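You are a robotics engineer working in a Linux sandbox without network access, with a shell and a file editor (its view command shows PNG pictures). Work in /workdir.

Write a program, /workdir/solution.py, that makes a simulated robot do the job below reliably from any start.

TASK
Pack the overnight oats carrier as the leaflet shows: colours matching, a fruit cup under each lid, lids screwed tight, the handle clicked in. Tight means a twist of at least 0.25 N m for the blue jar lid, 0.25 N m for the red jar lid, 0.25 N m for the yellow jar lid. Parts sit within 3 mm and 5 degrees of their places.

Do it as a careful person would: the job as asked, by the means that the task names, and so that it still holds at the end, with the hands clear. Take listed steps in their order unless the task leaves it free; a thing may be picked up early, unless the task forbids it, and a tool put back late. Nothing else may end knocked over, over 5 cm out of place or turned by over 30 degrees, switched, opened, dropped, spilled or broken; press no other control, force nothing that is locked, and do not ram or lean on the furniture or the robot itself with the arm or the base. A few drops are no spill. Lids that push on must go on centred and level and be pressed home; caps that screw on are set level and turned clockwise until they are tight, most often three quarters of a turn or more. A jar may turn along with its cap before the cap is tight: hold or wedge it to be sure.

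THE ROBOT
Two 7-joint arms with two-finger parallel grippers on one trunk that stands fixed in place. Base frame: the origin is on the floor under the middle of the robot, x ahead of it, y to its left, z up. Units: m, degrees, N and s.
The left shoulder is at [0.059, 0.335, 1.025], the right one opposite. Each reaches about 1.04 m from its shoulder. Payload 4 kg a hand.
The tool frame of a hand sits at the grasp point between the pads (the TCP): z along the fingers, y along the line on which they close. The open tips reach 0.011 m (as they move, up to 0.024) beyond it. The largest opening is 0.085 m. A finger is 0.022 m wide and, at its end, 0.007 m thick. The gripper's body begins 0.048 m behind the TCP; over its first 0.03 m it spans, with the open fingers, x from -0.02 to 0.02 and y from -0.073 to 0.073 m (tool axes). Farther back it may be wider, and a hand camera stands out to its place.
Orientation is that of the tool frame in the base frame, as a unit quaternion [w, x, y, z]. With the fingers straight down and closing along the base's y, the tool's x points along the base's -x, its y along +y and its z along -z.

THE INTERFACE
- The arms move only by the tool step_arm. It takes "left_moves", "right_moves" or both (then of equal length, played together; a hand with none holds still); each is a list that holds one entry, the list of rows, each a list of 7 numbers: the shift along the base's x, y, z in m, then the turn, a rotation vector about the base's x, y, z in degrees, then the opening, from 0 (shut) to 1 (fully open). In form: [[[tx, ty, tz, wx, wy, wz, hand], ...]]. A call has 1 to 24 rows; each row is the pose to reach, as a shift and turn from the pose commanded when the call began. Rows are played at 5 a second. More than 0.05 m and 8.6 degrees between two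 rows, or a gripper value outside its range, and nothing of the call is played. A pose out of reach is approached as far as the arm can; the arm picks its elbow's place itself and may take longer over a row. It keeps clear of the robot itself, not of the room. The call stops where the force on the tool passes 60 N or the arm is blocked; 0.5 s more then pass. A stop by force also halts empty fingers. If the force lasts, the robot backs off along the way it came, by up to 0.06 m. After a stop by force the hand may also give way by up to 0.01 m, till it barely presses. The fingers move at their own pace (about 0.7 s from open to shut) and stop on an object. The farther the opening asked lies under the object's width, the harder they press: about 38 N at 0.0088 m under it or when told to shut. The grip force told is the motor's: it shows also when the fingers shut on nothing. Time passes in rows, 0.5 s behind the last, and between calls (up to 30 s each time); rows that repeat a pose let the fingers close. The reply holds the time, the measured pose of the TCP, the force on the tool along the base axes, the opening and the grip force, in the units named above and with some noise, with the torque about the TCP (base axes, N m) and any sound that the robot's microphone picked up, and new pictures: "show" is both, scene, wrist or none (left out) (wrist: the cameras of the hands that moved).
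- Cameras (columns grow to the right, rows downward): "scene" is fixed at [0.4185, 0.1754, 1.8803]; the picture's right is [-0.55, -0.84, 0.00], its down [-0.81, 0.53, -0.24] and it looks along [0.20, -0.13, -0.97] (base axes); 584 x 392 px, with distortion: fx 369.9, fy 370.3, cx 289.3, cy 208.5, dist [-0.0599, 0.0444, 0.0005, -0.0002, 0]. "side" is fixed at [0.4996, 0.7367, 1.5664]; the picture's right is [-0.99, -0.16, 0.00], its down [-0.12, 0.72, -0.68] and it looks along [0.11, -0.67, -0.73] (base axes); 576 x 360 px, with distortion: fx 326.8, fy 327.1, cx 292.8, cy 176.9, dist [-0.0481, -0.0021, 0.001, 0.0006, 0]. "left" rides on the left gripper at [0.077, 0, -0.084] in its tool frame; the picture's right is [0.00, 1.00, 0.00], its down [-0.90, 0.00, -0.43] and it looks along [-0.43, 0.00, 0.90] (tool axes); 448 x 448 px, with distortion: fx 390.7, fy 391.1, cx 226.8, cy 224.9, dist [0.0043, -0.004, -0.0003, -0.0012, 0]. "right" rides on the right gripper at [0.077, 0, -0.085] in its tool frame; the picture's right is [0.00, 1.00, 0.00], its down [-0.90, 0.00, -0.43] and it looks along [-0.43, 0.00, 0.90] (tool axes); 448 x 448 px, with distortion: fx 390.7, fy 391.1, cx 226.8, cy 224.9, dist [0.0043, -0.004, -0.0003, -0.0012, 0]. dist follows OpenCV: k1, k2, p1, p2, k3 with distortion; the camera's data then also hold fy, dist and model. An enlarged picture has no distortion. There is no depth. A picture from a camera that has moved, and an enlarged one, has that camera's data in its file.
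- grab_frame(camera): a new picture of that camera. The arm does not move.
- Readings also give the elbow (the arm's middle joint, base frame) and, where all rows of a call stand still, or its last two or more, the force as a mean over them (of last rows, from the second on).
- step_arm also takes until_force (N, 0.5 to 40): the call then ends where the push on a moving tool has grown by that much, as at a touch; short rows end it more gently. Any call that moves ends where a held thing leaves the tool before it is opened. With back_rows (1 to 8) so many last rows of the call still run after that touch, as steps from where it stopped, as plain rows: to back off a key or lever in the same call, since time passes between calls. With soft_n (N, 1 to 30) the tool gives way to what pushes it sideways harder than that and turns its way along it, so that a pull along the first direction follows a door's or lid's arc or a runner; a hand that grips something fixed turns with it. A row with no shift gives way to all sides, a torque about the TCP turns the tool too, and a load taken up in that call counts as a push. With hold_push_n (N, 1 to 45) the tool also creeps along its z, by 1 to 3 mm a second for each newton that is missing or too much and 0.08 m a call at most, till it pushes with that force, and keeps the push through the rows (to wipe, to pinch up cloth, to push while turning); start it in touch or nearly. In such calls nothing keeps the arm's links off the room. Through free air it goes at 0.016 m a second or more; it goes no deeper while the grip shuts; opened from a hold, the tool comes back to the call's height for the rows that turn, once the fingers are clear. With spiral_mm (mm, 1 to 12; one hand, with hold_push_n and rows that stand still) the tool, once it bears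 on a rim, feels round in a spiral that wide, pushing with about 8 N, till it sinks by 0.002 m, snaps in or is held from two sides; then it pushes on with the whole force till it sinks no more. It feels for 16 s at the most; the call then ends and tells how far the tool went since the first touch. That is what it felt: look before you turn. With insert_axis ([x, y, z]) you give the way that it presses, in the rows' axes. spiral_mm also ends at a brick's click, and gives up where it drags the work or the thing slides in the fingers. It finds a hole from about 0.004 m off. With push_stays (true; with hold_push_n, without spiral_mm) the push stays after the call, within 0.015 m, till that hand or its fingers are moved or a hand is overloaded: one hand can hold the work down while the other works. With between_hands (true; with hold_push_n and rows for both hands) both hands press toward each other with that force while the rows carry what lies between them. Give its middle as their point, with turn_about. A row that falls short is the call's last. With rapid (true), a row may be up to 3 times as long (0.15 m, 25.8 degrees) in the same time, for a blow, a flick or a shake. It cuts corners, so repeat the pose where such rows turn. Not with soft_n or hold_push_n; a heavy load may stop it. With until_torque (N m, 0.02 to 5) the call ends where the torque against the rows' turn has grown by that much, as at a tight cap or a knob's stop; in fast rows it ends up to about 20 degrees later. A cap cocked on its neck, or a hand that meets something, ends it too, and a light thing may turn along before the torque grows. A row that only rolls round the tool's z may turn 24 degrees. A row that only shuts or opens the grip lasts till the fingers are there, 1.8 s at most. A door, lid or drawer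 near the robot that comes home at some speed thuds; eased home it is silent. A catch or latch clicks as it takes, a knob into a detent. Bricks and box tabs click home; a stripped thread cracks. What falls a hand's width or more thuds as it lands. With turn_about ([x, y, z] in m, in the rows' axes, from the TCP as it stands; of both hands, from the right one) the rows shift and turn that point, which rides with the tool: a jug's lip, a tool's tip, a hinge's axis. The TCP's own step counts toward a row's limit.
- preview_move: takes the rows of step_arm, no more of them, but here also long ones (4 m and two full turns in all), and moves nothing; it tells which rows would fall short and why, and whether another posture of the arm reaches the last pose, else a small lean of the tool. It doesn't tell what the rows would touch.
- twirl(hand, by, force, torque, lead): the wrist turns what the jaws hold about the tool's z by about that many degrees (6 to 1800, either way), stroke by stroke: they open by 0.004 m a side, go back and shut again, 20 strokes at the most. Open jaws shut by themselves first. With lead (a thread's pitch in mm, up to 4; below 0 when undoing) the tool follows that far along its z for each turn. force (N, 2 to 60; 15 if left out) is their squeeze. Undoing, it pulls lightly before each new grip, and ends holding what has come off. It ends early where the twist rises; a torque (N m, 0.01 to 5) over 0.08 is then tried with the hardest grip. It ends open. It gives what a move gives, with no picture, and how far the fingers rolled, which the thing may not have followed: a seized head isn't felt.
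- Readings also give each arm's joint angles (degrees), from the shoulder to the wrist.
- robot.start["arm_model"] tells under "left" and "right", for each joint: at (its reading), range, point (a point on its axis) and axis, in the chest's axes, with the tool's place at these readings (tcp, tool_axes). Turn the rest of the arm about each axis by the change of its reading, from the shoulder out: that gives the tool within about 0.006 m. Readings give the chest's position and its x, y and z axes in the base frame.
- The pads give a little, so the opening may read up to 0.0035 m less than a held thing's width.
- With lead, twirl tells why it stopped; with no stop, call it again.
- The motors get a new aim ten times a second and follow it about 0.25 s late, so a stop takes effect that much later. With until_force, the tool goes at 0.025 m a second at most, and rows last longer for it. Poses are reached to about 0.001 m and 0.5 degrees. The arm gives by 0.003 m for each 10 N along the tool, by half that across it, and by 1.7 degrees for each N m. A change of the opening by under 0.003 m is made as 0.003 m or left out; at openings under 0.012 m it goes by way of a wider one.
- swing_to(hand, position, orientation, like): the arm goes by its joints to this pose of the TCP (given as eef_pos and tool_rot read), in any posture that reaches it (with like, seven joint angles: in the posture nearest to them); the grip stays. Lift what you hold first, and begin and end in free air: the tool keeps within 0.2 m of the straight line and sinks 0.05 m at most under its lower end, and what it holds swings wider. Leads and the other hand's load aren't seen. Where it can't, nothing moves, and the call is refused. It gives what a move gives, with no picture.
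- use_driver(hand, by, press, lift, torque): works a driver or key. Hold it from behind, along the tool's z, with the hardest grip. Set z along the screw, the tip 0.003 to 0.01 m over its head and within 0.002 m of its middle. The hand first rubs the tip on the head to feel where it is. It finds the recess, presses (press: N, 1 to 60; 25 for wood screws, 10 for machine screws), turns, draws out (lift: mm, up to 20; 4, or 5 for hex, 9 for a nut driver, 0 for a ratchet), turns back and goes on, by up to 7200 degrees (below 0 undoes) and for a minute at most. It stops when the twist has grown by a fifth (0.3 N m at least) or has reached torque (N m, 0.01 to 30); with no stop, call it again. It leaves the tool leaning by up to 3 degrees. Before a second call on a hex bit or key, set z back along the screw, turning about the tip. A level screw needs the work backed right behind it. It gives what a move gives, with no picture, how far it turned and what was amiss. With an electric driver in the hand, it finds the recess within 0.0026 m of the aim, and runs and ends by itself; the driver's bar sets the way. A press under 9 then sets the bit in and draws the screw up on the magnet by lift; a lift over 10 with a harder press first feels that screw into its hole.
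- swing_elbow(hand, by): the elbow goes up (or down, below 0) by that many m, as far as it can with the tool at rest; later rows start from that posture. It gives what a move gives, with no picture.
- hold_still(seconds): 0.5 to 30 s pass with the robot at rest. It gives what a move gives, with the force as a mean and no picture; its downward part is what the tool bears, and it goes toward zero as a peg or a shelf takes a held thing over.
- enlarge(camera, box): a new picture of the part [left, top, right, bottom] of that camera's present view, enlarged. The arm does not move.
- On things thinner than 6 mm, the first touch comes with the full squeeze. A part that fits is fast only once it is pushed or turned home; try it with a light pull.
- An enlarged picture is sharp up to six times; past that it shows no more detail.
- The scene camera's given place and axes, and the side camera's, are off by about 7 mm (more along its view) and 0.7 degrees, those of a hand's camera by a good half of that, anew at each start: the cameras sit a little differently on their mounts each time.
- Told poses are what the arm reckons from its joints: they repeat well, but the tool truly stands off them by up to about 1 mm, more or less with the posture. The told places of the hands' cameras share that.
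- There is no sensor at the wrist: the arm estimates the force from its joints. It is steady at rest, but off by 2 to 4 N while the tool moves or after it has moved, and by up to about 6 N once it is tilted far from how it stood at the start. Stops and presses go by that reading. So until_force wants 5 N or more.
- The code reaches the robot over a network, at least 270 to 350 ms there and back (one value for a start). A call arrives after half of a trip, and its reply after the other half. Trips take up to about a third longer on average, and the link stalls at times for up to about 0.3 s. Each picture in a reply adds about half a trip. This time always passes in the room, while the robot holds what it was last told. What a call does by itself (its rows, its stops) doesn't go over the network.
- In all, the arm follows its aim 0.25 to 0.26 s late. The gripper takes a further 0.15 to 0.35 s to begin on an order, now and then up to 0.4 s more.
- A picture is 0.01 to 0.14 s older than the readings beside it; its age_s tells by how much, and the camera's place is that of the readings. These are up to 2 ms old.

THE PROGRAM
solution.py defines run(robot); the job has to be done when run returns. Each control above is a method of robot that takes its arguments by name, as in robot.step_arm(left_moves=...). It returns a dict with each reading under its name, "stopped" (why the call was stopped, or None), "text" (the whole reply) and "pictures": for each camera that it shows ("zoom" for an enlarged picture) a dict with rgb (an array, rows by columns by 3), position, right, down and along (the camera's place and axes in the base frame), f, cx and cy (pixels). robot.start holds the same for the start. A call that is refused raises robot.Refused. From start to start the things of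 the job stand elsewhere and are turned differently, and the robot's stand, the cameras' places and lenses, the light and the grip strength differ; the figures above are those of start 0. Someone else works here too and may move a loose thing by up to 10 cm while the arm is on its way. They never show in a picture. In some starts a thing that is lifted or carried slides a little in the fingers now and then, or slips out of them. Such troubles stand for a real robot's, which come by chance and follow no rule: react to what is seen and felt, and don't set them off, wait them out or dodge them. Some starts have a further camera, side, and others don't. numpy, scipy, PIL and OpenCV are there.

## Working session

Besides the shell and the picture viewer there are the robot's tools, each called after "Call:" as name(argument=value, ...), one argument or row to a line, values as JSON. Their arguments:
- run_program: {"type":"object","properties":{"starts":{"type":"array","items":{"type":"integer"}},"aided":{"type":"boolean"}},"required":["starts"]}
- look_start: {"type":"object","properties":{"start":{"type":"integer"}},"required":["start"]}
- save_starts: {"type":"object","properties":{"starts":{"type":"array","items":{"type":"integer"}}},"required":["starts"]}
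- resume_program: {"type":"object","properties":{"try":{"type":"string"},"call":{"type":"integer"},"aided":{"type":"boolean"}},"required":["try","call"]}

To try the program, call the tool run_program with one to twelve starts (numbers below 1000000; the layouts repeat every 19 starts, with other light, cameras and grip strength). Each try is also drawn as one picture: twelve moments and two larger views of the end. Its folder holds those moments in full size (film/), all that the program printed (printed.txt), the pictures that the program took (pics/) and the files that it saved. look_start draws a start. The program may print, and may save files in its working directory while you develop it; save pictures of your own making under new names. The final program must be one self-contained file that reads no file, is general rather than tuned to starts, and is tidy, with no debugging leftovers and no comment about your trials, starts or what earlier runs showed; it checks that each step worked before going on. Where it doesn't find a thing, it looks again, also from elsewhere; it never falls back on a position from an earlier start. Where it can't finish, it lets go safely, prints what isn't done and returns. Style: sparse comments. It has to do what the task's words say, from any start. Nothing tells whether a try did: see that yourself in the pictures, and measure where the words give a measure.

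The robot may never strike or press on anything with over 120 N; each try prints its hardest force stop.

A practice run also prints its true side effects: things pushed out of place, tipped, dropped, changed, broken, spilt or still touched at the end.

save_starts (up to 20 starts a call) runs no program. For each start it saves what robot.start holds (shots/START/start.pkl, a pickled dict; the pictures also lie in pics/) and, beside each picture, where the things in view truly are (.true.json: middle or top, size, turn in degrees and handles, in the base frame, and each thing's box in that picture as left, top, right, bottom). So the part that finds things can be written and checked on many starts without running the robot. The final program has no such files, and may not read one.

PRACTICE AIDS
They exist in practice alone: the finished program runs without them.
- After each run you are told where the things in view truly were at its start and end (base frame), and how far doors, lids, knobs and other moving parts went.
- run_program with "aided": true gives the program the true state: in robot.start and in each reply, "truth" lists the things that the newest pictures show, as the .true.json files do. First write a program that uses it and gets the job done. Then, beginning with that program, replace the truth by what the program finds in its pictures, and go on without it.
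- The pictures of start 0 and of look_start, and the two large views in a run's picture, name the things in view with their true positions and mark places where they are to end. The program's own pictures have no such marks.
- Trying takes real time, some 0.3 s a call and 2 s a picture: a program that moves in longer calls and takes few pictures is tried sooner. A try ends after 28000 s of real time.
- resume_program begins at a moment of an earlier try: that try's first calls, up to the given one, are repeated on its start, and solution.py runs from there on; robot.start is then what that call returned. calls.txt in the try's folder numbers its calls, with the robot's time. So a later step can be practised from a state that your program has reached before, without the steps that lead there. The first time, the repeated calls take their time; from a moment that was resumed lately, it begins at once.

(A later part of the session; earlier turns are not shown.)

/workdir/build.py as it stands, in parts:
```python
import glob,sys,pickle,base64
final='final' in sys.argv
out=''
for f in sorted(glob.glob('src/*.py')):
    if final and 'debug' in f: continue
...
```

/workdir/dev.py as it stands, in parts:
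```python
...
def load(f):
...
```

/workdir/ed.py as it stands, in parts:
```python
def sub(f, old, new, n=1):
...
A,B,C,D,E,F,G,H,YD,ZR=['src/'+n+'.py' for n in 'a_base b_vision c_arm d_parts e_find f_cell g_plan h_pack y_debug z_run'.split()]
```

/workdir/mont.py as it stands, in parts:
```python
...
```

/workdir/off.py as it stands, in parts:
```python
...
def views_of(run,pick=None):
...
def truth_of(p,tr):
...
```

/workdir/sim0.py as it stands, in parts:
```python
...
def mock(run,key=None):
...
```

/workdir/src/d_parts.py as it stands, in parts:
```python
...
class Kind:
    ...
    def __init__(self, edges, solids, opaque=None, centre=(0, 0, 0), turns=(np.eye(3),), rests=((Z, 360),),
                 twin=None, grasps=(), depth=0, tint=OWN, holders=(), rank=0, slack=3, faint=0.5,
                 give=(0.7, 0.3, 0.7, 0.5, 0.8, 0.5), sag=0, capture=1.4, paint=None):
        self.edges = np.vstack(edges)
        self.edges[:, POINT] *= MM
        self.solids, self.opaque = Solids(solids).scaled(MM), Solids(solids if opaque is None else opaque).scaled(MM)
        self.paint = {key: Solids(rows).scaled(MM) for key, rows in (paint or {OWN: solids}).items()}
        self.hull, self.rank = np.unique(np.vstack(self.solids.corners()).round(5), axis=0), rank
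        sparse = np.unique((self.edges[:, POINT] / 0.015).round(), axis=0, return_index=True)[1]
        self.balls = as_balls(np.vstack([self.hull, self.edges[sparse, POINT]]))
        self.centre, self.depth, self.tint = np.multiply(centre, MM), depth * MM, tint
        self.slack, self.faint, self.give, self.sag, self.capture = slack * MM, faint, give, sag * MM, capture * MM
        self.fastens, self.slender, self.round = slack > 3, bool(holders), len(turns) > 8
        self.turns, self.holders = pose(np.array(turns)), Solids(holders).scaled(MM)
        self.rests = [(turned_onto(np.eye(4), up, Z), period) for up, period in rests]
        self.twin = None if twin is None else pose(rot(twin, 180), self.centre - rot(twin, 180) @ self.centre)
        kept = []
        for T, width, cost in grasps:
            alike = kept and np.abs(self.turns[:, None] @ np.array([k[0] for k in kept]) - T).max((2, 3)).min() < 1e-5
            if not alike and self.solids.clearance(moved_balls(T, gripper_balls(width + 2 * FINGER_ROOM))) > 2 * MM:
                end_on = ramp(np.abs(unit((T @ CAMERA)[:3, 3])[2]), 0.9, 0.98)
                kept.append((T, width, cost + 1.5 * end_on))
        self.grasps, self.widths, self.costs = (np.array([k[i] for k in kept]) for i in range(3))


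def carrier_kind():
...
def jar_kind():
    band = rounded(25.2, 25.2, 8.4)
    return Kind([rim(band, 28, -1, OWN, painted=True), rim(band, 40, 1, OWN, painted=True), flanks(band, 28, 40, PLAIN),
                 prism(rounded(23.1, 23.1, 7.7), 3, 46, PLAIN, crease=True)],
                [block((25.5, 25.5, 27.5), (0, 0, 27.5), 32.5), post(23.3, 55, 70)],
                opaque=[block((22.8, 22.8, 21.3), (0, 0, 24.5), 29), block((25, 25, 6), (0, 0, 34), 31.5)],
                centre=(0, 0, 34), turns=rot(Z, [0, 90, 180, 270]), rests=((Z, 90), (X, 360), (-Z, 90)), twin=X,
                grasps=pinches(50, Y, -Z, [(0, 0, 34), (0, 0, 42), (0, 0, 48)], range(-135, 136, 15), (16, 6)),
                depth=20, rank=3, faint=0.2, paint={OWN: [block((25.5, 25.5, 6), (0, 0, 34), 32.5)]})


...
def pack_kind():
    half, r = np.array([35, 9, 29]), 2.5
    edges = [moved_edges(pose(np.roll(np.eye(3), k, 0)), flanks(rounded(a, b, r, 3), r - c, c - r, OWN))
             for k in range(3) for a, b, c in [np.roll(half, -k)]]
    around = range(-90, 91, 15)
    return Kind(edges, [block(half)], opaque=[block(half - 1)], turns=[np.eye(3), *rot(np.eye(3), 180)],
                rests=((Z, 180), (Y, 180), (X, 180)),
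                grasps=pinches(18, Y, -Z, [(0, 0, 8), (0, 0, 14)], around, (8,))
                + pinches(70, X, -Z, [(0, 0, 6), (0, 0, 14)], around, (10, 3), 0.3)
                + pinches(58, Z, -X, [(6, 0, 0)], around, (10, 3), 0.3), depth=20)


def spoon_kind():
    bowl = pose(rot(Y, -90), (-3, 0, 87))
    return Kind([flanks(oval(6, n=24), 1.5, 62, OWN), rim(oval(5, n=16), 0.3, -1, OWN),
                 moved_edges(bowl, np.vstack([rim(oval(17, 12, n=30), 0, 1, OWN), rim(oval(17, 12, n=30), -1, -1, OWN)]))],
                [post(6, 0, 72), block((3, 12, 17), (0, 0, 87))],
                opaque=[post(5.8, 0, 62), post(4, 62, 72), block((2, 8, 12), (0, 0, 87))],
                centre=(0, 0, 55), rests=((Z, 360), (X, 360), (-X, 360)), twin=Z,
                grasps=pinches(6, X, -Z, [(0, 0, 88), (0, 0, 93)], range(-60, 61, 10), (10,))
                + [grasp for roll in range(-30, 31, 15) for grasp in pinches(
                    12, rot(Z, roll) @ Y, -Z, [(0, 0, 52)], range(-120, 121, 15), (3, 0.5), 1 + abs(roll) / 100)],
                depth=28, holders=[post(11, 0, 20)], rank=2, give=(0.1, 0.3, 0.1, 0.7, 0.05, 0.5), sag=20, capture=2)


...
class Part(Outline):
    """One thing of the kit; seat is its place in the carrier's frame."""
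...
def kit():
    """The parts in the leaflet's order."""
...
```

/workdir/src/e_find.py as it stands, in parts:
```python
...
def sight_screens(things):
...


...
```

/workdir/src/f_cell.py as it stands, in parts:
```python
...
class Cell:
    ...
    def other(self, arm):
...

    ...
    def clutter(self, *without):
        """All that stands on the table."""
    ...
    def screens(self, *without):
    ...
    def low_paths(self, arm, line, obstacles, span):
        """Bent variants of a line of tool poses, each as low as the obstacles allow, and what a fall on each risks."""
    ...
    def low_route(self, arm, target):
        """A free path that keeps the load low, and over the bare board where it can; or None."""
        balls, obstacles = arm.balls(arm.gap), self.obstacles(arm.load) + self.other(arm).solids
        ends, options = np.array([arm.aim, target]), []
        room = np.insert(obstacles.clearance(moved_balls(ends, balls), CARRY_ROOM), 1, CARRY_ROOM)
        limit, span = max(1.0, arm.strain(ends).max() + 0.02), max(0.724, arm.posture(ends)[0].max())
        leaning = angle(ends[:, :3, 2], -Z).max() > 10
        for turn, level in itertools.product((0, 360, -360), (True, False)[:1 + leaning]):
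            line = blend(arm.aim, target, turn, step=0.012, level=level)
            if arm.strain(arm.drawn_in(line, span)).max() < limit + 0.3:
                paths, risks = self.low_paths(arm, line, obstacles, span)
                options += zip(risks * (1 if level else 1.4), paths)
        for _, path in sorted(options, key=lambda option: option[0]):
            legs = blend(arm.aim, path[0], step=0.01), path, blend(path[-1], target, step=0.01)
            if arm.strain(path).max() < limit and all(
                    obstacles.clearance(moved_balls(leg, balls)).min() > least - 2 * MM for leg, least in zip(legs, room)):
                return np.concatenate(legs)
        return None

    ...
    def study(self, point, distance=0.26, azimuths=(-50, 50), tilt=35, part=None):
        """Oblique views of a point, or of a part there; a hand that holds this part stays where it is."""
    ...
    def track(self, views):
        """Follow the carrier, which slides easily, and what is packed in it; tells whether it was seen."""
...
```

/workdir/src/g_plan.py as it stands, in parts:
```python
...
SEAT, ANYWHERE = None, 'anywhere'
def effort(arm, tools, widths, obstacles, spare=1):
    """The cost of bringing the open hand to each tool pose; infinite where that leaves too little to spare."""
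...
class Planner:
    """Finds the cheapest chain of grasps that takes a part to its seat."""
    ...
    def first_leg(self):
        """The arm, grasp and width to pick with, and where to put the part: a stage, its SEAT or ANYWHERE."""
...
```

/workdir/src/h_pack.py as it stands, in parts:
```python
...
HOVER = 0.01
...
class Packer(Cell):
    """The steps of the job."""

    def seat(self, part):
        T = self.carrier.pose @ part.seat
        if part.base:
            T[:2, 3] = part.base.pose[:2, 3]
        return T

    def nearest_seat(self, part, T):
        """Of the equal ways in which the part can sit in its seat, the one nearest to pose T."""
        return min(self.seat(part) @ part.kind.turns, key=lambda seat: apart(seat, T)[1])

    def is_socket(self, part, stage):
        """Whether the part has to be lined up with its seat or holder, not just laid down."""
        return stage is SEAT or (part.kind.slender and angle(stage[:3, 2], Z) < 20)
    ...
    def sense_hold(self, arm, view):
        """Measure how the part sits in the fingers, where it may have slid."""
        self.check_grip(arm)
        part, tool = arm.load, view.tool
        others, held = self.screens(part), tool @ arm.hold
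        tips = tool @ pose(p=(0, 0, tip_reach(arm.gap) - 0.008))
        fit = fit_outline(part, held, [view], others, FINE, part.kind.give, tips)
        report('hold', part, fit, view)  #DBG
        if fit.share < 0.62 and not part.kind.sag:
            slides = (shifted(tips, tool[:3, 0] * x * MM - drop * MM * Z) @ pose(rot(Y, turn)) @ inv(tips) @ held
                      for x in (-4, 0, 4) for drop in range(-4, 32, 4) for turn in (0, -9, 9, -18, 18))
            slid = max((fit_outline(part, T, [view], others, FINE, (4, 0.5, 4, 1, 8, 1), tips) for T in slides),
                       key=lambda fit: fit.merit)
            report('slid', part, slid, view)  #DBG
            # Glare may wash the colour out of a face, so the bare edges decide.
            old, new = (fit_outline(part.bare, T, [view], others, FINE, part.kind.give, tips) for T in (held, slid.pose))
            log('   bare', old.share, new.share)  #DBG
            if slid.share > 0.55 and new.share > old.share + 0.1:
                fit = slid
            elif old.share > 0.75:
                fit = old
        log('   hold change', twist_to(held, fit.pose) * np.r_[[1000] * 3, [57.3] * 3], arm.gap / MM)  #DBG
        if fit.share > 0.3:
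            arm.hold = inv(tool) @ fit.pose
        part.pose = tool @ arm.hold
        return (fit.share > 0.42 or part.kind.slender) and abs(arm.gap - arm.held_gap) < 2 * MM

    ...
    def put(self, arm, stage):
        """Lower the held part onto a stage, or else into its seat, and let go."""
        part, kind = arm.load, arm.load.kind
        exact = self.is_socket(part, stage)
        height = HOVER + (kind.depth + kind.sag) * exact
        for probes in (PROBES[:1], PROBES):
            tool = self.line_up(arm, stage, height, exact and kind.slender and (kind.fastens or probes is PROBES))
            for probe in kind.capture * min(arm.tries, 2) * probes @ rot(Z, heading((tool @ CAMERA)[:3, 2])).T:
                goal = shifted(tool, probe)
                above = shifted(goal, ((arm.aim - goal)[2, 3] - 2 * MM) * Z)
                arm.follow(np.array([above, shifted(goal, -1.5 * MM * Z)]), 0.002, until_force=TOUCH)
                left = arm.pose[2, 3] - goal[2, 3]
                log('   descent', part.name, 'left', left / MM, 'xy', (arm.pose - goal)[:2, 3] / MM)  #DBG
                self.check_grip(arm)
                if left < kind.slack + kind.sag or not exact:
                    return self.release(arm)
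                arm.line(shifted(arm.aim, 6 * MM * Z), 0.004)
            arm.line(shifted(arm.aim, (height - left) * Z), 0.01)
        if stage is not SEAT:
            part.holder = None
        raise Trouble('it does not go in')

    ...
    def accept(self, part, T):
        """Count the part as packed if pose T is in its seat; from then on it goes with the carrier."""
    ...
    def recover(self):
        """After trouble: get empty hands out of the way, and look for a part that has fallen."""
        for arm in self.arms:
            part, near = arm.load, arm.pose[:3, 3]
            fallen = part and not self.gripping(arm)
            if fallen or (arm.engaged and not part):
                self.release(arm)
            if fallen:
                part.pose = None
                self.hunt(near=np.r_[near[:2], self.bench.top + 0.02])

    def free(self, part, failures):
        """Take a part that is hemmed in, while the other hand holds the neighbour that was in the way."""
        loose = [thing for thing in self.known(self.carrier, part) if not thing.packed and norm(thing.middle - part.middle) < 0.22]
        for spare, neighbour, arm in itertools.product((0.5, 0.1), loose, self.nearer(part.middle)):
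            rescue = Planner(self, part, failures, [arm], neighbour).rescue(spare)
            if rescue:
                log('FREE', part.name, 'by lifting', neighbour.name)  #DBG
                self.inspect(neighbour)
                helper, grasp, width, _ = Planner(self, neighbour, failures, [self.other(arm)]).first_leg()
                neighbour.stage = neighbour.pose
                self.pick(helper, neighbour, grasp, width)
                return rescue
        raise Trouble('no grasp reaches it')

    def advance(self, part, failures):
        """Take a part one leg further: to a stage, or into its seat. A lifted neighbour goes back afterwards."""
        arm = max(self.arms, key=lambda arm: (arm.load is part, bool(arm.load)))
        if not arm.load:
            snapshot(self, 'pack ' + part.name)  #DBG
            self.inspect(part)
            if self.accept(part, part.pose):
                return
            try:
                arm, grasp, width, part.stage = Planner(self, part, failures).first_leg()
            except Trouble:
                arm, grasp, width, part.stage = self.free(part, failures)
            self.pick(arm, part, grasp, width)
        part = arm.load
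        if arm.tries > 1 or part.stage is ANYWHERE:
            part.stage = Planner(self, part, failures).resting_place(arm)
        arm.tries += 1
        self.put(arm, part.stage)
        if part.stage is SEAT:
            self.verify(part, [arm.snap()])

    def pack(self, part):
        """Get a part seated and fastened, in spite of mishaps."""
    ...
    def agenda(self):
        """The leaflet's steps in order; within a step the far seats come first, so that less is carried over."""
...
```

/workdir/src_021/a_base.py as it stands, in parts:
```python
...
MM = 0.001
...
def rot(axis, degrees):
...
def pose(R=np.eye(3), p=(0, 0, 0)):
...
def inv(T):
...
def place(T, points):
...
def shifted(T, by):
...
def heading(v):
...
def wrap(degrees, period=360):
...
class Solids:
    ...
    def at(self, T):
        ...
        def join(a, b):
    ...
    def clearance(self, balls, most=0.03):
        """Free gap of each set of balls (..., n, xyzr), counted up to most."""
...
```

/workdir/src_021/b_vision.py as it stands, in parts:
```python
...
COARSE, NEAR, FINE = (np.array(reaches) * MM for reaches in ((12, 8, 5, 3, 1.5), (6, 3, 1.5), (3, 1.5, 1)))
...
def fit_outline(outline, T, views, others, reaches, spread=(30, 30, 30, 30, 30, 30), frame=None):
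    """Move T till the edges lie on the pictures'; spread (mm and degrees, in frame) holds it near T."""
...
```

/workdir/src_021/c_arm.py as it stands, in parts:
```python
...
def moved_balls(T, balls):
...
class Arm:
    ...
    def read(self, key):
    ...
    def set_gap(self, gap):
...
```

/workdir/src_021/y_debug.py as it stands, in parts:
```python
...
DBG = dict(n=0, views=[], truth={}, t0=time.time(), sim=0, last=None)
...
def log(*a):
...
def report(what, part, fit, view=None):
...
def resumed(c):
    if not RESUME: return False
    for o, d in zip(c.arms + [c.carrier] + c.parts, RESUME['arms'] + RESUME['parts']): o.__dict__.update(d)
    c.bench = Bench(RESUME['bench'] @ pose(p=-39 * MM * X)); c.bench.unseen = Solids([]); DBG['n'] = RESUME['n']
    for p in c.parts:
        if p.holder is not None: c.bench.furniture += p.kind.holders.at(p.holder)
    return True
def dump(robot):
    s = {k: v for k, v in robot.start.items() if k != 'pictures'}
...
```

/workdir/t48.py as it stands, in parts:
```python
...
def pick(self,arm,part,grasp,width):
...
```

```bash
cd /workdir && cat src/b_vision.py | sed -n 1,251p; grep -n "def polish" -A22 src/e_find.py
```

```text
# ---------------------------------------------------------------- outlines and their fit to pictures

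PLAIN, RED, BLUE, YELLOW, CYAN, GREY, SLATE, LIGHT, DARK, OWN = range(10)
# Columns of an edge table: point, tangent, normals of both faces, outward direction, tint, crease flag.
POINT, TANGENT, FACE_A, FACE_B, OUT = (slice(i, i + 3) for i in range(0, 15, 3))
TINT, CREASE = 15, 16
# Beyond this reach only tinted edges are matched; within it the greys, which are no sure sign, are ignored.
CLOSE = 3.5 * MM
COARSE, NEAR, FINE = (np.array(reaches) * MM for reaches in ((12, 8, 5, 3, 1.5), (6, 3, 1.5), (3, 1.5, 1)))


def rounded(hx, hy, r, n=5):
    """Corners of a rounded rectangle, anticlockwise."""
    corners = []
    for k, (sx, sy) in enumerate(((1, 1), (-1, 1), (-1, -1), (1, -1))):
        a = np.radians(90 * k + np.linspace(0, 90, n + 1))
        corners += list(np.c_[sx * (hx - r) + r * np.cos(a), sy * (hy - r) + r * np.sin(a)])
    return np.array(corners)


def box(hx, hy, x=0.0, y=0.0):
    return np.array([(x + hx, y + hy), (x - hx, y + hy), (x - hx, y - hy), (x + hx, y - hy)])


def oval(rx, ry=None, x=0.0, y=0.0, n=40):
    a = np.linspace(0, 2 * np.pi, n, endpoint=False)
    return np.c_[x + rx * np.cos(a), y + (ry or rx) * np.sin(a)]


def edge_rows(*columns):
    n = len(columns[0])
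    return np.hstack([np.broadcast_to(c, (n, 3 if i < 5 else 1)) for i, c in enumerate(columns)])


def wall_normals(shape):
    sides = np.c_[np.roll(shape, -1, 0) - shape, np.zeros(len(shape))]
    return sides, unit(np.cross(sides, Z))


def rim(shape, z, up, tint, crease=False, hollow=False, painted=False, step=3.0):
    """The edge where a prism's wall meets its top (up 1) or bottom (up -1)."""
    sides, normals = wall_normals(shape)
    counts = np.maximum(1, np.round(norm(sides) / step)).astype(int)
    i = np.repeat(np.arange(len(shape)), counts)
    t = np.concatenate([(np.arange(c) + 0.5) / c for c in counts])[:, None]
    wall = normals[i] * (-1 if hollow else 1)
    points = np.c_[shape, np.full(len(shape), z)][i] + sides[i] * t
    if painted:
        return edge_rows(points, unit(sides[i]), wall, 0 * Z, up * Z, tint, 0)
    return edge_rows(points, unit(sides[i]), wall, up * Z, wall + up * Z, tint, crease)


def flanks(shape, z0, z1, tint, step=3.0):
    """The upright edges of a prism."""
    after = wall_normals(shape)[1]
    before = np.roll(after, 1, 0)
    n = max(2, round((z1 - z0) / step))
    return np.vstack([edge_rows(np.c_[shape, np.full(len(shape), z)], Z, before, after, before + after, tint, 0)
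                      for z in z0 + (z1 - z0) * (np.arange(n) + 0.5) / n])


def prism(shape, z0, z1, tint, crease=False):
    return np.vstack([rim(shape, z0, -1, tint), rim(shape, z1, 1, tint, crease), flanks(shape, z0, z1, tint)])


def moved_edges(T, edges):
    out = edges.copy()
    out[:, :15] = (edges[:, :15].reshape(-1, 5, 3) @ T[:3, :3].T).reshape(-1, 15)
    out[:, POINT] += T[:3, 3]
    return out


def is_tinted(edges):
    return (edges[:, TINT] > PLAIN) & (edges[:, TINT] < LIGHT)


def ramp(value, low, high):
    return np.clip((value - low) / (high - low), 0, 1)


def camera_pose(picture):
    return pose(np.column_stack([picture[k] for k in ('right', 'down', 'along')]), picture['position'])


class Outline:
    """The edges of a thing, and the solids with which it blocks the sight."""

    def __init__(self, edges, opaque, on_hand=False):
        self.edges, self.opaque, self.on_hand = edges, opaque, on_hand


class View:
    """An enlarged picture from a hand camera, with how much each pixel looks like each tint."""

    def __init__(self, picture, arm):
        self.arm, self.gap, self.told = arm, arm.gap, camera_pose(picture)
        self.tool = self.told @ inv(CAMERA)
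        self.f, self.centre = picture['f'], np.array([picture['cx'], picture['cy']])
        self.rgb = cv2.GaussianBlur(picture['rgb'].astype(np.float32), (0, 0), 0.7)
        self.size = np.array(self.rgb.shape[1::-1])
        self.recalibrate()
        red, green, blue = np.moveaxis(np.log(cv2.GaussianBlur(self.rgb, (0, 0), 0.6) + 15), -1, 0)
        metal = (cv2.dilate(self.clear, np.ones((21, 21))) == 0) & (self.rgb[..., 1] > 90)
        if metal.sum() > 100:
            arm.cast = np.clip([np.median((channel - green)[metal]) for channel in (red, blue)], -0.08, 0.08)
        u, v = red - green - arm.cast[0], blue - green - arm.cast[1]
        grey, shade = ramp(v - u, -0.24, -0.12) * ramp(v - u, 0.5, 0.35), ramp(self.rgb[..., 1], 180, 90)
        self.tints = np.array([0 * u, ramp(u + 0.3 * np.minimum(v, 0), 0.25, 0.55),
                               ramp(v - np.maximum(u, 0) - 0.06 * shade, 0.04, 0.28),
                               ramp(-v - np.maximum(1.7 * u, 0.22) - 0.25 * shade, 0.06, 0.22),
                               ramp(-u - 2 * np.maximum(v, 0) - 0.15 * shade, 0.08, 0.22),
                               grey, grey * ramp(np.percentile(red, 75) - red, 0.2, 0.4)])

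    def move_to(self, T):
        self.pose, self.eye = T, T[:3, 3]

    def recalibrate(self):
        self.move_to(self.told @ self.arm.mount)
        self.clear = np.ones(self.size[::-1], np.uint8)
        balls = moved_balls(self.tool, gripper_balls(self.gap))
        for centre, depth, radius in zip(*self.project(balls[:, :3]), balls[:, 3]):
            if depth > 0.045:
                cv2.circle(self.clear, tuple(centre.astype(int)), int(self.f * (radius * 1.1 + MM) / depth), 0, -1)

    def project(self, points):
        c = (points - self.eye) @ self.pose[:3, :3]
        return c[..., :2] / np.maximum(c[..., 2:], 1e-3) * self.f + self.centre, c[..., 2]

    def ray(self, pixel):
        return self.pose[:3, :3] @ np.r_[(pixel - self.centre) / self.f, 1]

    def on_level(self, pixel, z):
        ray = self.ray(pixel)
        return self.eye + ray * (z - self.eye[2]) / min(ray[2], -1e-3)

    def shows(self, points, on_hand=False):
        pixels, depth = self.project(points)
        inside = np.all((pixels > 4) & (pixels < self.size - 5), axis=-1) & (depth > 0.03)
        column, row = np.clip(pixels, 0, self.size - 1).astype(int).T
        return inside & ((self.clear[row, column] > 0) | on_hand)

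    def visible(self, outline, T, others):
        """The edges that this view should show of an outline at pose T."""
        sight = unit(place(inv(T), self.eye[None]) - outline.edges[:, POINT])
        a, b = dot(sight, outline.edges[:, FACE_A]), dot(sight, outline.edges[:, FACE_B])
        crease = (a > 0.1) & (b > 0.1) & (outline.edges[:, CREASE] > 0)
        keep = np.where(outline.edges[:, FACE_B].any(axis=1), (a > 0) != (b > 0), a > 0.27) | crease
        edges = moved_edges(T, outline.edges[keep])
        edges[crease[keep] & is_tinted(edges), TINT] = PLAIN
        edges[crease[keep], OUT] = edges[crease[keep], FACE_A]
        edges = edges[self.shows(edges[:, POINT], outline.on_hand)]
        edges = edges[~outline.opaque.hide(place(inv(T), self.eye[None])[0], place(inv(T), edges[:, POINT]))]
        return edges[~others.hide(self.eye, edges[:, POINT])]

    def stain(self, tint, explained, faint):
        """The pixels that have a tint and lie outside the explained solids."""
        mask = (self.tints[tint] > faint).astype(np.uint8) & self.clear
        for corners in explained.corners(2 * MM):
            pixels, depth = self.project(corners)
            if depth.min() > 0.02:
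                cv2.fillConvexPoly(mask, cv2.convexHull(pixels.astype(np.int32)), 0)
        return cv2.morphologyEx(mask, cv2.MORPH_OPEN, np.ones((2, 2), np.uint8))

    def patches(self, tint, explained, faint=0.5):
        contours = cv2.findContours(self.stain(tint, explained, faint), cv2.RETR_EXTERNAL, cv2.CHAIN_APPROX_SIMPLE)[0]
        return [contour[:, 0] - 0.5 for contour in contours if cv2.contourArea(contour) > 160 * faint]

    def match(self, edges, reach, on_hand=False):
        """Search across each edge; gives normals, found pixels, weights and m per pixel."""
        pixels, depth = self.project(edges[:, POINT])
        tangent = unit(self.project(edges[:, POINT] + MM * edges[:, TANGENT])[0] - pixels)
        normal = tangent[:, ::-1] * [1, -1]
        normal[dot(self.project(edges[:, POINT] + MM * edges[:, OUT])[0] - pixels, normal) < 0] *= -1
        scale = np.median(depth) / self.f
        span = int(np.clip(reach / scale, 3, 70))
        steps = np.arange(-span - 3, span + 4)
        grid = (pixels[:, None] + normal[:, None] * steps[:, None]).astype(np.float32)

        def sample(image):
            return sum(cv2.remap(image, (grid + k * tangent[:, None]).astype(np.float32), None, cv2.INTER_LINEAR,
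                                 borderMode=cv2.BORDER_REPLICATE) for k in (-1.5, 0, 1.5)) / 3
        profile = sample(self.rgb)
        change = (profile[:, 4:-2] - profile[:, 2:-4]) / 2
        slope = norm(change)
        tint = edges[:, TINT].astype(int)
        fall = np.ones_like(slope)
        for t in np.unique(tint):
            if t in (LIGHT, DARK):
                fall[tint == t] = change[tint == t].sum(-1) * (1 if t == DARK else -1) > 0
            elif t != PLAIN and (t < GREY or reach > CLOSE):
                p = sample(self.tints[t])[tint == t]
                fall[tint == t] = (p[:, :-6] + p[:, 1:-5] - p[:, 5:-1] - p[:, 6:]) / 2
        peak = np.zeros_like(slope, bool)
        peak[:, 1:-1] = (slope[:, 1:-1] >= slope[:, :-2]) & (slope[:, 1:-1] > slope[:, 2:])
        free = (cv2.remap(self.clear, grid[:, 3:-3], None, cv2.INTER_NEAREST) > 0) | on_hand
        score = (peak & free & (fall > 0.3) & (slope > 3.5)) * np.minimum(fall, 0.7) * np.sqrt(slope)
        score = score * np.exp(-0.7 * (steps[3:-3] / span) ** 2)
        best, row = np.clip(score.argmax(1), 1, 2 * span - 1), np.arange(len(edges))
        a, b, c = slope[row, best - 1], slope[row, best], slope[row, best + 1]
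        offset = best - span + np.clip(0.5 * (a - c) / np.minimum(a - 2 * b + c, -1e-6), -1, 1)
        weight = (score[row, best] > 0) * np.where(is_tinted(edges), 1, np.minimum(b / 20, 0.6))
        return normal, pixels + normal * offset[:, None], weight, scale


class Fit:
    """A fitted pose, its information matrix, and how many of the edges due were found."""

    def __init__(self, T, information, counts):
        self.pose, self.information = T, information
        counts = np.array(counts, float).reshape(-1, 4)
        self.due, self.found = counts[:, :2].sum(0) + counts[:, 2:].sum(0) / 2
        self.share = self.found / (self.due + 4)
        self.merit = self.share * self.found ** 0.2
        self.witnesses = int(np.sum((counts[:, 1] >= 8) & (counts[:, 1] > 0.4 * counts[:, 0])))


def fit_outline(outline, T, views, others, reaches, spread=(30, 30, 30, 30, 30, 30), frame=None):
    """Move T till the edges lie on the pictures'; spread (mm and degrees, in frame) holds it near T."""
    start, lever = T, np.eye(6)
    if frame is not None:
        lever[:3, 3:] = np.cross(np.eye(3), (frame - T)[:3, 3]).T
        lever = np.kron(np.eye(2), frame[:3, :3].T) @ lever
    stiffness = lever.T @ np.diag(np.r_[np.multiply(spread[:3], MM), np.radians(spread[3:])] ** -2.0) @ lever
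    for reach in reaches:
        seen = []
        for view in views:
            edges = view.visible(outline, T, others)
            if reach > CLOSE and is_tinted(edges).any():
                edges = edges[is_tinted(edges)]
            if len(edges):
                seen.append((view, place(inv(T), edges[:, POINT]), is_tinted(edges),
                             *view.match(edges, reach, outline.on_hand)))
        for _ in range(3):
            H, g, counts = stiffness.copy(), stiffness @ twist_to(T, start), []
            for view, local, tinted, normal, found, weight, scale in seen:
                points = place(T, local)
                pixels, depth = view.project(points)
                error = dot(found - pixels, normal) * scale
                along = np.c_[normal, -dot(normal, pixels - view.centre) / view.f] @ view.pose[:3, :3].T
                along *= (view.f * scale / np.maximum(depth, 0.02))[:, None]
                J = np.c_[along, np.cross(points - T[:3, 3], along)]
                w = weight / (1 + (error / max(reach / 2.5, 0.8 * scale)) ** 2) ** 2
                w *= 20 / max(len(w), 60) / (0.1 * MM + 0.3 * scale) ** 2
                H += J.T @ (J * w[:, None])
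                g += J.T @ (w * error)
                hit = (weight > 0) & (np.abs(error) < 0.6 * MM + 0.9 * scale)
                counts.append((tinted.sum(), hit[tinted].sum(), (~tinted).sum(), hit[~tinted].sum()))
            T = nudged(T, np.linalg.solve(H, g))
    return Fit(T, H, counts)


155:def polish(part, fit, views, others):
156-    """Try neighbouring stances of a fit, and prefer a level one where it does nearly as well."""
157-    def refit(T, reaches=NEAR, *spread):
158-        return fit_outline(part.standing, T, views, others, reaches, *spread)
159-    centre = pose(p=part.kind.centre)
160-    if part.kind.twin is not None:
161-        # A spoon looks much the same from both sides: in doubt it faces as before, or as in the leaflet.
162-        facing = 0.1 * part.kind.slender * (X if part.pose is None else part.pose[:3, 0])
163-        fit = max(fit, refit(fit.pose @ part.kind.twin), key=lambda f: f.merit * (1 + f.pose[:3, 0] @ facing))
164-    for axis in (X, Y, -X, -Y):
165-        if fit.share < 0.7:
166-            tipped = nudged(fit.pose @ centre, np.r_[0, 0, 0, 0.4 * axis]) @ inv(centre)
167-            fit = max(fit, refit(tipped), key=lambda f: f.merit)
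168-    axes = np.vstack([fit.pose[:3, :3].T, -fit.pose[:3, :3].T])
169-    up = axes[axes[:, 2].argmax()]
170-    if angle(up, Z) < 15:
171-        level = refit(turned_onto(fit.pose @ centre, up, Z) @ inv(centre), FINE, (30, 30, 30, 0.02, 0.02, 30))
172-        if level.share > fit.share - 0.06:
173-            return level
174-    return fit
175-
176-
177-def search(part, views, known, bench, seats=()):
```

```bash
cd /workdir && cat > e6.py <<'EOF'
from ed import *
sub(D,"sag=0, capture=1.4","slide=0, capture=1.4")
sub(D,"self.slack, self.faint, self.give, self.sag, self.capture = slack * MM, faint, give, sag * MM, capture * MM\n",
      "self.slack, self.faint, self.give, self.slide, self.capture = slack * MM, faint, give, slide * MM, capture * MM\n")
sub(D,"depth=20, rank=3, faint=0.2, paint","depth=20, slide=20, rank=3, faint=0.2, paint")
sub(D,"around, (10, 3), 0.3), depth=20)","around, (10, 3), 0.3), depth=20, slide=20)")
sub(D,"sag=20, capture=2","slide=20, capture=2")
sub(D,"sag=10)","slide=10)")
sub(H,"if fit.share < 0.62 and not part.kind.sag:","if fit.share < 0.62 and not part.kind.slender:")
sub(H,"(kind.depth + kind.sag) * exact","(kind.depth + kind.slide) * exact")
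sub(H,"if left < kind.slack + kind.sag or not exact:","if left < kind.slack + kind.slide * kind.slender or not exact:")
sub(F,'''        """A free path that keeps the load low, and over the bare board where it can; or None."""
        balls, obstacles = arm.balls(arm.gap), self.obstacles(arm.load) + self.other(arm).solids
''','''        """A free path that keeps the load low, over the bare board where it can, and with room to slide; or None."""
        balls, obstacles = arm.balls(arm.gap), self.obstacles(arm.load) + self.other(arm).solids
        raised = self.clutter(arm.load).at(pose(p=arm.load.kind.slide * Z)) + self.bench.ground + self.other(arm).solids
''')
sub(F,"self.low_paths(arm, line, obstacles, span)","self.low_paths(arm, line, raised, span)")
EOF
cat ed.py; python3 e6.py; grep -n "sag" src/*.py; cat t44.py; sed -n '/^class Solids/,/^def /p' src/a_base.py | head -90
```

```text
def sub(f, old, new, n=1):
    s=open(f).read(); assert s.count(old)>=1, (f, old); open(f,'w').write(s.replace(old,new) if n==0 else s.replace(old,new,n))
def between(f, a, b, new):
    s=open(f).read(); i=s.index(a); j=s.index(b,i); open(f,'w').write(s[:i]+new+s[j:])
A,B,C,D,E,F,G,H,YD,ZR=['src/'+n+'.py' for n in 'a_base b_vision c_arm d_parts e_find f_cell g_plan h_pack y_debug z_run'.split()]
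"planned legs, printed for comparison"
exec(open('sim0.py').read())
log=lambda *a:None
for run in sys.argv[1:]:
    c=mock(run); out=[]
    for p in c.agenda():
        try:
            for k in range(4):
                arm,G,wd,st=Planner(c,p,0).first_leg()
                tools=(c.seat(p) if st is None else st)@p.kind.turns@G
                costs=effort(arm,tools,wd,c.obstacles(p),0); tool=tools[costs.argmin()]
                print(run,p.name,arm.name,int(angle((p.pose@G)[:3,2],-Z)),int(angle(tool[:3,2],-Z)),round(wd/MM),'seat' if st is None else (st[:3,3]/MM).round(),flush=True)
                p.pose=tool@inv(G)
                if st is None: break
        except Trouble as e: print(run,p.name,e)
        p.pose=c.seat(p); p.packed=True
class Solids:
    """Boxes, each cut by a cylinder round its own z: rows of (pose, half sizes, radius)."""

    def __init__(self, rows):
        self.rows = list(rows)
        self.frames = np.array([r[0] for r in self.rows]).reshape(-1, 4, 4)
        self.half = np.array([r[1] for r in self.rows], float).reshape(-1, 3)
        self.radius = np.array([r[2] for r in self.rows], float)

    def __add__(self, other):
        return Solids(self.rows + other.rows)

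    def at(self, T):
        return Solids((T @ frame, half, radius) for frame, half, radius in self.rows)

    def scaled(self, factor):
        return Solids((pose(frame[:3, :3], frame[:3, 3] * factor), np.multiply(half, factor), radius * factor)
                      for frame, half, radius in self.rows)

    def corners(self, grow=0.0):
        """For each solid, points that span it."""
        ring = rot(Z, np.arange(0, 360, 22.5)) @ X
        spans = []
        for frame, half, radius in zip(self.frames, self.half + grow, self.radius + grow):
            flat = np.clip(ring * 9, -half, half)
            flat = ring * radius if radius <= half[:2].min() else flat * np.minimum(1, radius / norm(flat))[:, None]
            spans.append(place(frame, np.vstack([flat + half * Z, flat - half * Z])))
        return spans

    def local(self, points, pick=slice(None)):
        frames = self.frames[pick]
        return (points - frames[:, None, :3, 3]) @ frames[:, :3, :3]

    def distances(self, points, pick=slice(None)):
        p = self.local(points, pick)
        x, y, z = np.moveaxis(np.abs(p) - self.half[pick, None], -1, 0)

        def join(a, b):
            return np.hypot(np.maximum(a, 0), np.maximum(b, 0)) + np.minimum(np.maximum(a, b), 0)
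        flat = np.maximum(join(x, y), np.hypot(p[..., 0], p[..., 1]) - self.radius[pick, None])
        return join(flat, z)

    def clearance(self, balls, most=0.03):
        """Free gap of each set of balls (..., n, xyzr), counted up to most."""
        flat = balls.reshape(-1, 4)
        gaps = np.full(len(flat), float(most))
        extent = (np.abs(self.frames[:, :3, :3]) @ self.half[..., None])[..., 0] + most
        low, high = flat[:, :3] - flat[:, 3:], flat[:, :3] + flat[:, 3:]
        start, end = self.frames[:, :3, 3] - extent, self.frames[:, :3, 3] + extent
        for i in np.flatnonzero(np.all((start < high.max(0)) & (end > low.min(0)), axis=1)):
            near = np.flatnonzero(low[:, 2] < end[i, 2])
            near = near[np.all((low[near] < end[i]) & (high[near] > start[i]), axis=1)]
            gaps[near] = np.minimum(gaps[near], self.distances(flat[near, :3], [i])[0] - flat[near, 3])
        return gaps.reshape(balls.shape[:-1]).min(-1)

    def hide(self, eye, points, slack=1.2 * MM):
        """Which points lie behind a solid, seen from eye."""
        if not self.rows or not len(points):
            return np.zeros(len(points), bool)
        o = self.local(eye[None])
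        d = self.local(points) - o
        length = norm(d)
        d = d / length[..., None] + 1e-9
        half = self.half[:, None] - 0.2 * MM
        a, b = (-half - o) / d, (half - o) / d
        enter, leave = np.minimum(a, b).max(-1), np.maximum(a, b).min(-1)
        dd, od = dot(d[..., :2], d[..., :2]), dot(o[..., :2], d[..., :2])
        root = od ** 2 - dd * (dot(o[..., :2], o[..., :2]) - (self.radius[:, None] - 0.2 * MM) ** 2)
        span = np.sqrt(np.maximum(root, 0))
        enter = np.maximum(enter, (-od - span) / dd)
        leave = np.minimum(leave, (-od + span) / dd)
        return np.any((root > 0) & (enter < leave) & (enter > 0) & (enter < length - slack), axis=0)


def block(half, centre=(0, 0, 0), radius=9e3, R=np.eye(3)):
```

```bash
cd /workdir && cat > t50.py <<'EOF'
"how well the turn of a packed spoon is seen"
from off import *
for run in sys.argv[1:]:
    D=pickle.load(open(f'runs/{run}/log.pkl','rb')); L=D['log']
    sw=[i for i,l in enumerate(L) if any(f[0]=='swing' for f in l['fits'])]; n=len(L)
    groups=[('swing',[sw[-1]-1,sw[-1]]),('end',[n-2,n-1])]
    V=views_of(run,[i for _,g in groups for i in g])[0]
    for tag,g in groups:
        car=Part('carrier',carrier_kind()); parts=kit(); vs=[V[i] for i in g]
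        car.pose=[f[2] for f in L[g[-1]]['fits'] if f[1]=='carrier'][-1]
        for p in parts: p.pose=car.pose@p.seat
        h=[f[2] for f in L[g[-1]]['fits'] if f[1]=='handle']; parts[-1].pose=h[-1]
        tr={t['name']:t for i in range(g[-1]+1) for t in L[i]['truth'] or []}
        for p in parts[-4:-1]:
            others=sight_screens([car]+[q for q in parts if q is not p]); t=truth_of(p,tr.values())
            out=[]
            for yaws,spread in (((0,),1.5),((0,),6),((0,-10,10,-20,20),4)):
                f=max((fit_outline(p.standing,p.pose@pose(rot(Z,y)),vs,others,FINE,(1,1,2,.7,.7,spread)) for y in yaws),key=lambda f:f.merit)
                out+=[f'{wrap(heading(f.pose[:3,0])-heading(car.pose[:3,0])):6.1f} sh {f.share:.2f} n {f.found:3.0f} sd {np.degrees(np.linalg.inv(f.information)[5,5]**.5):.1f}']
            print(run[-4:],tag,f'{p.name:13}','true',t['yaw']-tr['jar carrier']['yaw'],'|'.join(out))
EOF
python3 t50.py 022_start1001 022_start1003 022_start1006 022_start1010
```

```text
1001 swing blue spoon    true -1.0    1.2 sh 0.70 n  59 sd 0.9|   2.2 sh 0.70 n  59 sd 1.2|   2.1 sh 0.70 n  59 sd 1.1
1001 swing red spoon     true 0.0   -0.2 sh 0.49 n  40 sd 1.1|  -0.5 sh 0.49 n  40 sd 1.4|  -0.4 sh 0.49 n  40 sd 1.4
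1001 swing yellow spoon  true -8.0   -1.4 sh 0.51 n  44 sd 1.2|  -6.1 sh 0.55 n  45 sd 1.6|  -7.3 sh 0.57 n  47 sd 1.4
1001 end blue spoon    true -1.0   -1.8 sh 0.77 n  54 sd 0.8|  -3.3 sh 0.79 n  55 sd 0.9|  -3.0 sh 0.80 n  56 sd 0.9
1001 end red spoon     true 0.0   -1.3 sh 0.67 n  33 sd 1.2|  -4.6 sh 0.62 n  30 sd 1.6|  -6.1 sh 0.66 n  31 sd 1.6
1001 end yellow spoon  true -8.0   -0.2 sh 0.67 n  31 sd 1.3|  -6.3 sh 0.74 n  34 sd 2.2| -11.0 sh 0.79 n  38 sd 1.9
1003 swing blue spoon    true 0.0    0.1 sh 0.76 n  72 sd 0.8|   0.2 sh 0.76 n  72 sd 0.9|   0.2 sh 0.76 n  72 sd 0.9
1003 swing red spoon     true 0.0   -0.8 sh 0.68 n  64 sd 0.8|  -1.4 sh 0.67 n  63 sd 0.9|  -1.2 sh 0.68 n  64 sd 0.9
1003 swing yellow spoon  true 0.0    0.2 sh 0.57 n  54 sd 0.8|   0.4 sh 0.57 n  54 sd 1.0|   0.3 sh 0.57 n  54 sd 1.0
1003 end blue spoon    true 0.0   -1.4 sh 0.74 n  42 sd 0.9|  -2.7 sh 0.74 n  43 sd 1.1|  -2.5 sh 0.74 n  43 sd 1.0
1003 end red spoon     true 0.0   -0.4 sh 0.63 n  24 sd 1.2|  -2.5 sh 0.62 n  23 sd 1.9|  -7.9 sh 0.64 n  23 sd 2.5
1003 end yellow spoon  true 0.0    0.6 sh 0.73 n  27 sd 1.3|   6.0 sh 0.71 n  27 sd 1.7|   5.3 sh 0.74 n  28 sd 1.7
1006 swing blue spoon    true 0.0    1.0 sh 0.69 n  68 sd 0.8|   1.6 sh 0.70 n  69 sd 1.0|   2.5 sh 0.70 n  69 sd 0.9
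1006 swing red spoon     true 0.0   -0.4 sh 0.65 n  64 sd 0.8|  -0.6 sh 0.65 n  64 sd 0.9|  -1.3 sh 0.67 n  64 sd 0.9
1006 swing yellow spoon  true 1.0    0.5 sh 0.61 n  59 sd 0.8|   1.0 sh 0.60 n  58 sd 1.1|  -0.5 sh 0.61 n  60 sd 1.0
1006 end blue spoon    true 0.0   -1.3 sh 0.56 n  35 sd 1.0|  -2.4 sh 0.56 n  35 sd 1.1|  -2.4 sh 0.57 n  36 sd 1.1
1006 end red spoon     true 0.0   -0.5 sh 0.76 n  31 sd 1.3|  -3.0 sh 0.71 n  30 sd 1.6|  -2.5 sh 0.71 n  30 sd 1.6
1006 end yellow spoon  true 1.0   -0.0 sh 0.56 n  22 sd 1.3|   6.8 sh 0.62 n  24 sd 1.9|   4.0 sh 0.66 n  25 sd 2.3
1010 swing blue spoon    true -1.0    0.2 sh 0.74 n  73 sd 0.8|   0.3 sh 0.74 n  73 sd 0.9|   0.3 sh 0.74 n  73 sd 0.9
1010 swing red spoon     true 0.0   -0.2 sh 0.69 n  68 sd 0.8|  -0.4 sh 0.68 n  66 sd 0.9|  -1.3 sh 0.69 n  65 sd 0.9
1010 swing yellow spoon  true 0.0    0.3 sh 0.60 n  56 sd 0.8|   0.5 sh 0.61 n  57 sd 1.0|   0.5 sh 0.61 n  57 sd 1.0
1010 end blue spoon    true 0.0   -1.5 sh 0.69 n  40 sd 0.9|  -3.0 sh 0.69 n  42 sd 1.1|  -1.9 sh 0.72 n  43 sd 1.1
1010 end red spoon     true 0.0   -0.6 sh 0.65 n  24 sd 1.3|  -4.3 sh 0.62 n  24 sd 1.6|  -3.8 sh 0.62 n  24 sd 1.6
1010 end yellow spoon  true 0.0    0.4 sh 0.82 n  31 sd 1.2|   4.5 sh 0.82 n  31 sd 1.9|   2.8 sh 0.82 n  31 sd 1.9
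```

```bash
cd /workdir && cat > e7.py <<'EOF'
from ed import *
sub(H,'''    """The steps of the job."""

''','''    """The steps of the job."""

    def __init__(self, robot):
        super().__init__(robot)
        self.shaken = []

''')
sub(H,'''        """After trouble: get empty hands out of the way, and look for a part that has fallen."""
''','''        """After trouble: get empty hands out of the way, and look for a part that has fallen."""
        self.shaken = [part for part in self.parts if part.done and part.kind.slender]
''')
sub(H,'''    def free(self, part, failures):''','''    def recheck(self, spoon):
        """A spoon turns in its tube at a touch; if it is seen to have, it is packed anew."""
        views = self.study(spoon.middle + 0.02 * Z, 0.22, (-60, 60), 45, spoon)
        if self.track(views):
            fit = max((fit_outline(spoon.standing, T, views, self.screens(spoon), FINE, (1, 1, 2, 0.7, 0.7, 4))
                       for T in spoon.pose @ pose(rot(Z, np.arange(-80, 81, 8)))), key=lambda fit: fit.merit)
            report('recheck', spoon, fit, views[-1])  #DBG
            if fit.share > 0.5 and not self.accept(spoon, fit.pose):
                spoon.pose = fit.pose
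                self.pack(spoon)

    def free(self, part, failures):''')
sub(H,'''                arm, grasp, width, part.stage = self.free(part, failures)
            self.pick(''','''                arm, grasp, width, part.stage = self.free(part, failures)
            if part.stage is SEAT and self.shaken:
                while self.shaken:
                    self.recheck(self.shaken.pop())
                return
            self.pick(''')
EOF
python3 e7.py && python3 build.py && cat > t51.py <<'EOF'
"carry paths: which route is taken, and how high"
exec(open('sim0.py').read())
import time
log=lambda *a:None
for run in sys.argv[1:]:
    c=mock(run); out=[]
    for p in c.agenda():
        for k in range(4):
            arm,G,wd,st=Planner(c,p,0).first_leg()
            tools=(c.seat(p) if st is None else st)@p.kind.turns@G
            tool=tools[effort(arm,tools,wd,c.obstacles(p),0).argmin()]
            arm.aim=shifted(p.pose@G,(p.kind.depth+HOVER)*Z); arm.load,arm.hold=p,inv(G); arm.set_gap(wd); res=[]
            keep_=p.kind.slide
            for s in (0,keep_):
                p.kind.slide=s; path=c.low_route(arm,shifted(tool,(HOVER+.012+(p.kind.depth+(keep_ if p.kind.slender else s))*c.is_socket(p,st))*Z))
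                if path is None: res.append('none'); continue
                low=place(path@arm.hold,p.kind.hull)[...,2].min(1)-c.bench.top
                slid=c.clutter(p).clearance(moved_balls(shifted(path@arm.hold,-.028*Z),p.kind.balls)[:-4])
                res.append(f'{low.mean()/MM:.0f}/{low.max()/MM:.0f}/{(slid[2:]<0).sum()}')
            p.kind.slide=keep_
            if keep_: out.append(f'{p.name.split()[-1]} {res[0]}>{res[1]}')
            arm.load=None; arm.aim=arm.rest; p.pose=tool@inv(G)
            if st is None: break
        p.pose=c.seat(p); p.packed=True
    print(run,'; '.join(out),flush=True)
EOF
(timeout 500 python3 t51.py 018_start39 018_start40 018_start41 018_start43 > /tmp/a.txt 2>&1 &) ; timeout 500 python3 t51.py 018_start46 018_start49 022_start1003 022_start1010; sleep 5; cat /tmp/a.txt
```

```text
2130 lines
018_start46 jar 34/48/23>50/68/0; jar 57/85/18>77/105/0; jar 31/48/7>42/68/0; pack 36/85/20>49/105/0; pack 20/22/0>20/22/0; pack 31/48/7>43/68/0; spoon 59/80/10>75/100/0; spoon 48/80/6>62/100/0; spoon 45/76/4>57/76/0; handle 37/60/4>44/60/5
018_start49 jar 38/48/29>57/68/0; jar 46/75/17>64/95/0; jar 32/48/5>42/68/0; pack 35/48/3>51/68/0; pack 21/30/0>21/30/0; pack 29/48/1>41/68/0; spoon 59/80/9>75/100/0; spoon 49/80/7>62/100/0; spoon 45/76/4>57/76/0; handle 37/60/4>44/60/5
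022_start1003 jar 39/48/16>56/68/0; jar 46/80/29>64/100/0; jar 31/48/6>42/68/0; pack 27/48/1>34/68/0; pack 37/55/1>48/80/0; spoon 59/80/9>79/115/0; spoon 48/80/7>66/115/0; spoon 45/76/4>72/115/0; handle 38/60/4>44/60/5
022_start1010 jar 38/48/16>55/68/0; jar 40/50/19>57/70/0; jar 31/48/6>42/68/0; pack 21/31/0>21/31/0; pack 33/48/4>47/68/0; pack 59/105/30>71/125/0; pack 50/80/20>105/125/0; spoon 59/80/10>79/115/0; spoon 48/80/6>66/115/0; spoon 45/76/4>73/115/0; handle 38/60/4>44/60/5
018_start39 jar 21/25/0>26/45/0; jar 41/75/32>59/95/0; jar 20/22/0>20/22/0; jar 42/60/51>64/80/0; jar 51/70/13>69/90/0; pack 29/48/0>45/68/0; pack 39/75/2>55/95/0; spoon 59/80/10>75/100/0; spoon 49/80/7>62/100/0; spoon 45/76/4>57/76/0; handle 37/60/4>44/60/5
018_start40 jar 38/48/46>56/68/0; jar 31/48/11>41/68/0; jar 26/48/14>35/68/0; pack 81/115/0>95/140/0; pack 40/48/4>56/68/0; pack 20/22/0>20/22/0; pack 31/48/1>46/70/0; spoon 58/80/9>75/100/0; spoon 48/80/6>62/100/0; spoon 45/76/4>57/76/0; handle 38/60/4>44/60/5
018_start41 jar 39/48/16>56/68/0; jar 40/50/20>57/70/0; jar 31/48/6>42/68/0; pack 21/29/0>21/29/0; pack 33/48/4>47/68/0; pack 59/105/30>71/125/0; pack 51/80/20>106/125/0; spoon 59/80/9>79/115/0; spoon 48/80/6>66/115/0; spoon 46/76/4>73/115/0; handle 37/60/4>44/60/5
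018_start43 jar 38/48/16>56/68/0; jar 29/48/17>42/68/0; jar 27/48/8>35/68/0; pack 66/120/0>78/140/0; pack 39/50/4>53/70/0; pack 26/48/0>36/68/0; spoon 59/80/9>75/100/0; spoon 48/80/7>62/100/0; spoon 45/76/4>57/76/0; handle 37/60/4>44/60/5
```

```bash
cd /workdir && python3 - <<'EOF'
from ed import *
sub(YD,"    return True\ndef dump","    c.shaken = [p for p in c.parts if p.done and p.kind.slender]\n    return True\ndef dump")
EOF
python3 build.py resume 022_start1001 468 && sed -n '465,471p' runs/022_start1001/calls.txt | cut -c1-200
```

```text
2131 lines
465 1203.7 s enlarge
466 1206.1 s step_arm
467 1208.3 s step_arm
468 1210.2 s step_arm
469 1212.8 s step_arm
470 1213.2 s enlarge
471 1217.6 s step_arm
```

Call:
resume_program(
  try="022_start1001",
  call=468,
  aided=true,
)

```text
start 1001: the program ran to its end; ended at 1659 s after 165 calls; force stops 0; side effects: none; picture: runs/023_start1001/film.png
truly, at the start (base frame, m): blue oats jar middle [0.632, 0.379, 0.789], turned -7.0 degrees; blueberry cup middle [0.801, 0.233, 0.767], turned -54.0 degrees; blue picnic spoon middle [0.715, -0.2, 0.806], turned -90.0 degrees; red oats jar middle [0.609, 0.46, 0.789], turned -85.0 degrees; raspberry cup middle [0.727, 0.322, 0.767], turned -160.0 degrees; red picnic spoon middle [0.715, -0.255, 0.806], turned -90.0 degrees; yellow oats jar middle [0.642, 0.239, 0.789], turned -20.0 degrees; banana cup middle [0.713, 0.4, 0.767], turned 73.0 degrees; yellow picnic spoon middle [0.715, -0.145, 0.806], turned -90.0 degrees; ice pack middle [0.699, -0.397, 0.769], turned -177.0 degrees; ice pack middle [0.813, 0.412, 0.783], turned -54.0 degrees; blue jar lid middle [0.775, -0.326, 0.768], turned 0.0 degrees; red jar lid middle [0.627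, -0.216, 0.768], turned -120.0 degrees; yellow jar lid middle [0.784, -0.221, 0.768], turned 4.0 degrees; carry handle middle [0.8, 0.05, 0.826], turned -90.0 degrees; jar carrier middle [0.661, 0.05, 0.771], turned -90.0 degrees
truly, at the end (base frame, m): blue oats jar middle [0.645, 0.082, 0.795], turned 90.0 degrees; blueberry cup middle [0.645, 0.081, 0.829], turned -103.0 degrees; blue picnic spoon middle [0.692, 0.082, 0.812], turned -90.0 degrees; red oats jar middle [0.646, 0.003, 0.795], turned 1.0 degrees; raspberry cup middle [0.645, 0.003, 0.829], turned 48.0 degrees; red picnic spoon middle [0.693, 0.003, 0.812], turned -90.0 degrees; yellow oats jar middle [0.646, -0.074, 0.795], turned 91.0 degrees; banana cup middle [0.646, -0.074, 0.829], turned 57.0 degrees; yellow picnic spoon middle [0.694, -0.075, 0.812], turned -89.0 degrees; ice pack middle [0.724, -0.043, 0.789], turned -90.0 degrees; ice pack middle [0.723, 0.052, 0.789], turned -90.0 degrees; blue jar lid middle [0.645, 0.082, 0.83], turned -158.0 degrees; red jar lid middle [0.646, 0.003, 0.83], turned -98.0 degrees; yellow jar lid middle [0.646, -0.074, 0.83], turned -71.0 degrees; carry handle middle [0.67, 0.004, 0.833], turned -89.0 degrees
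yellow spoon: it has moved
yellow spoon: it has moved
yellow spoon: it has moved
yellow spoon: it has moved
The carrier is packed.
```

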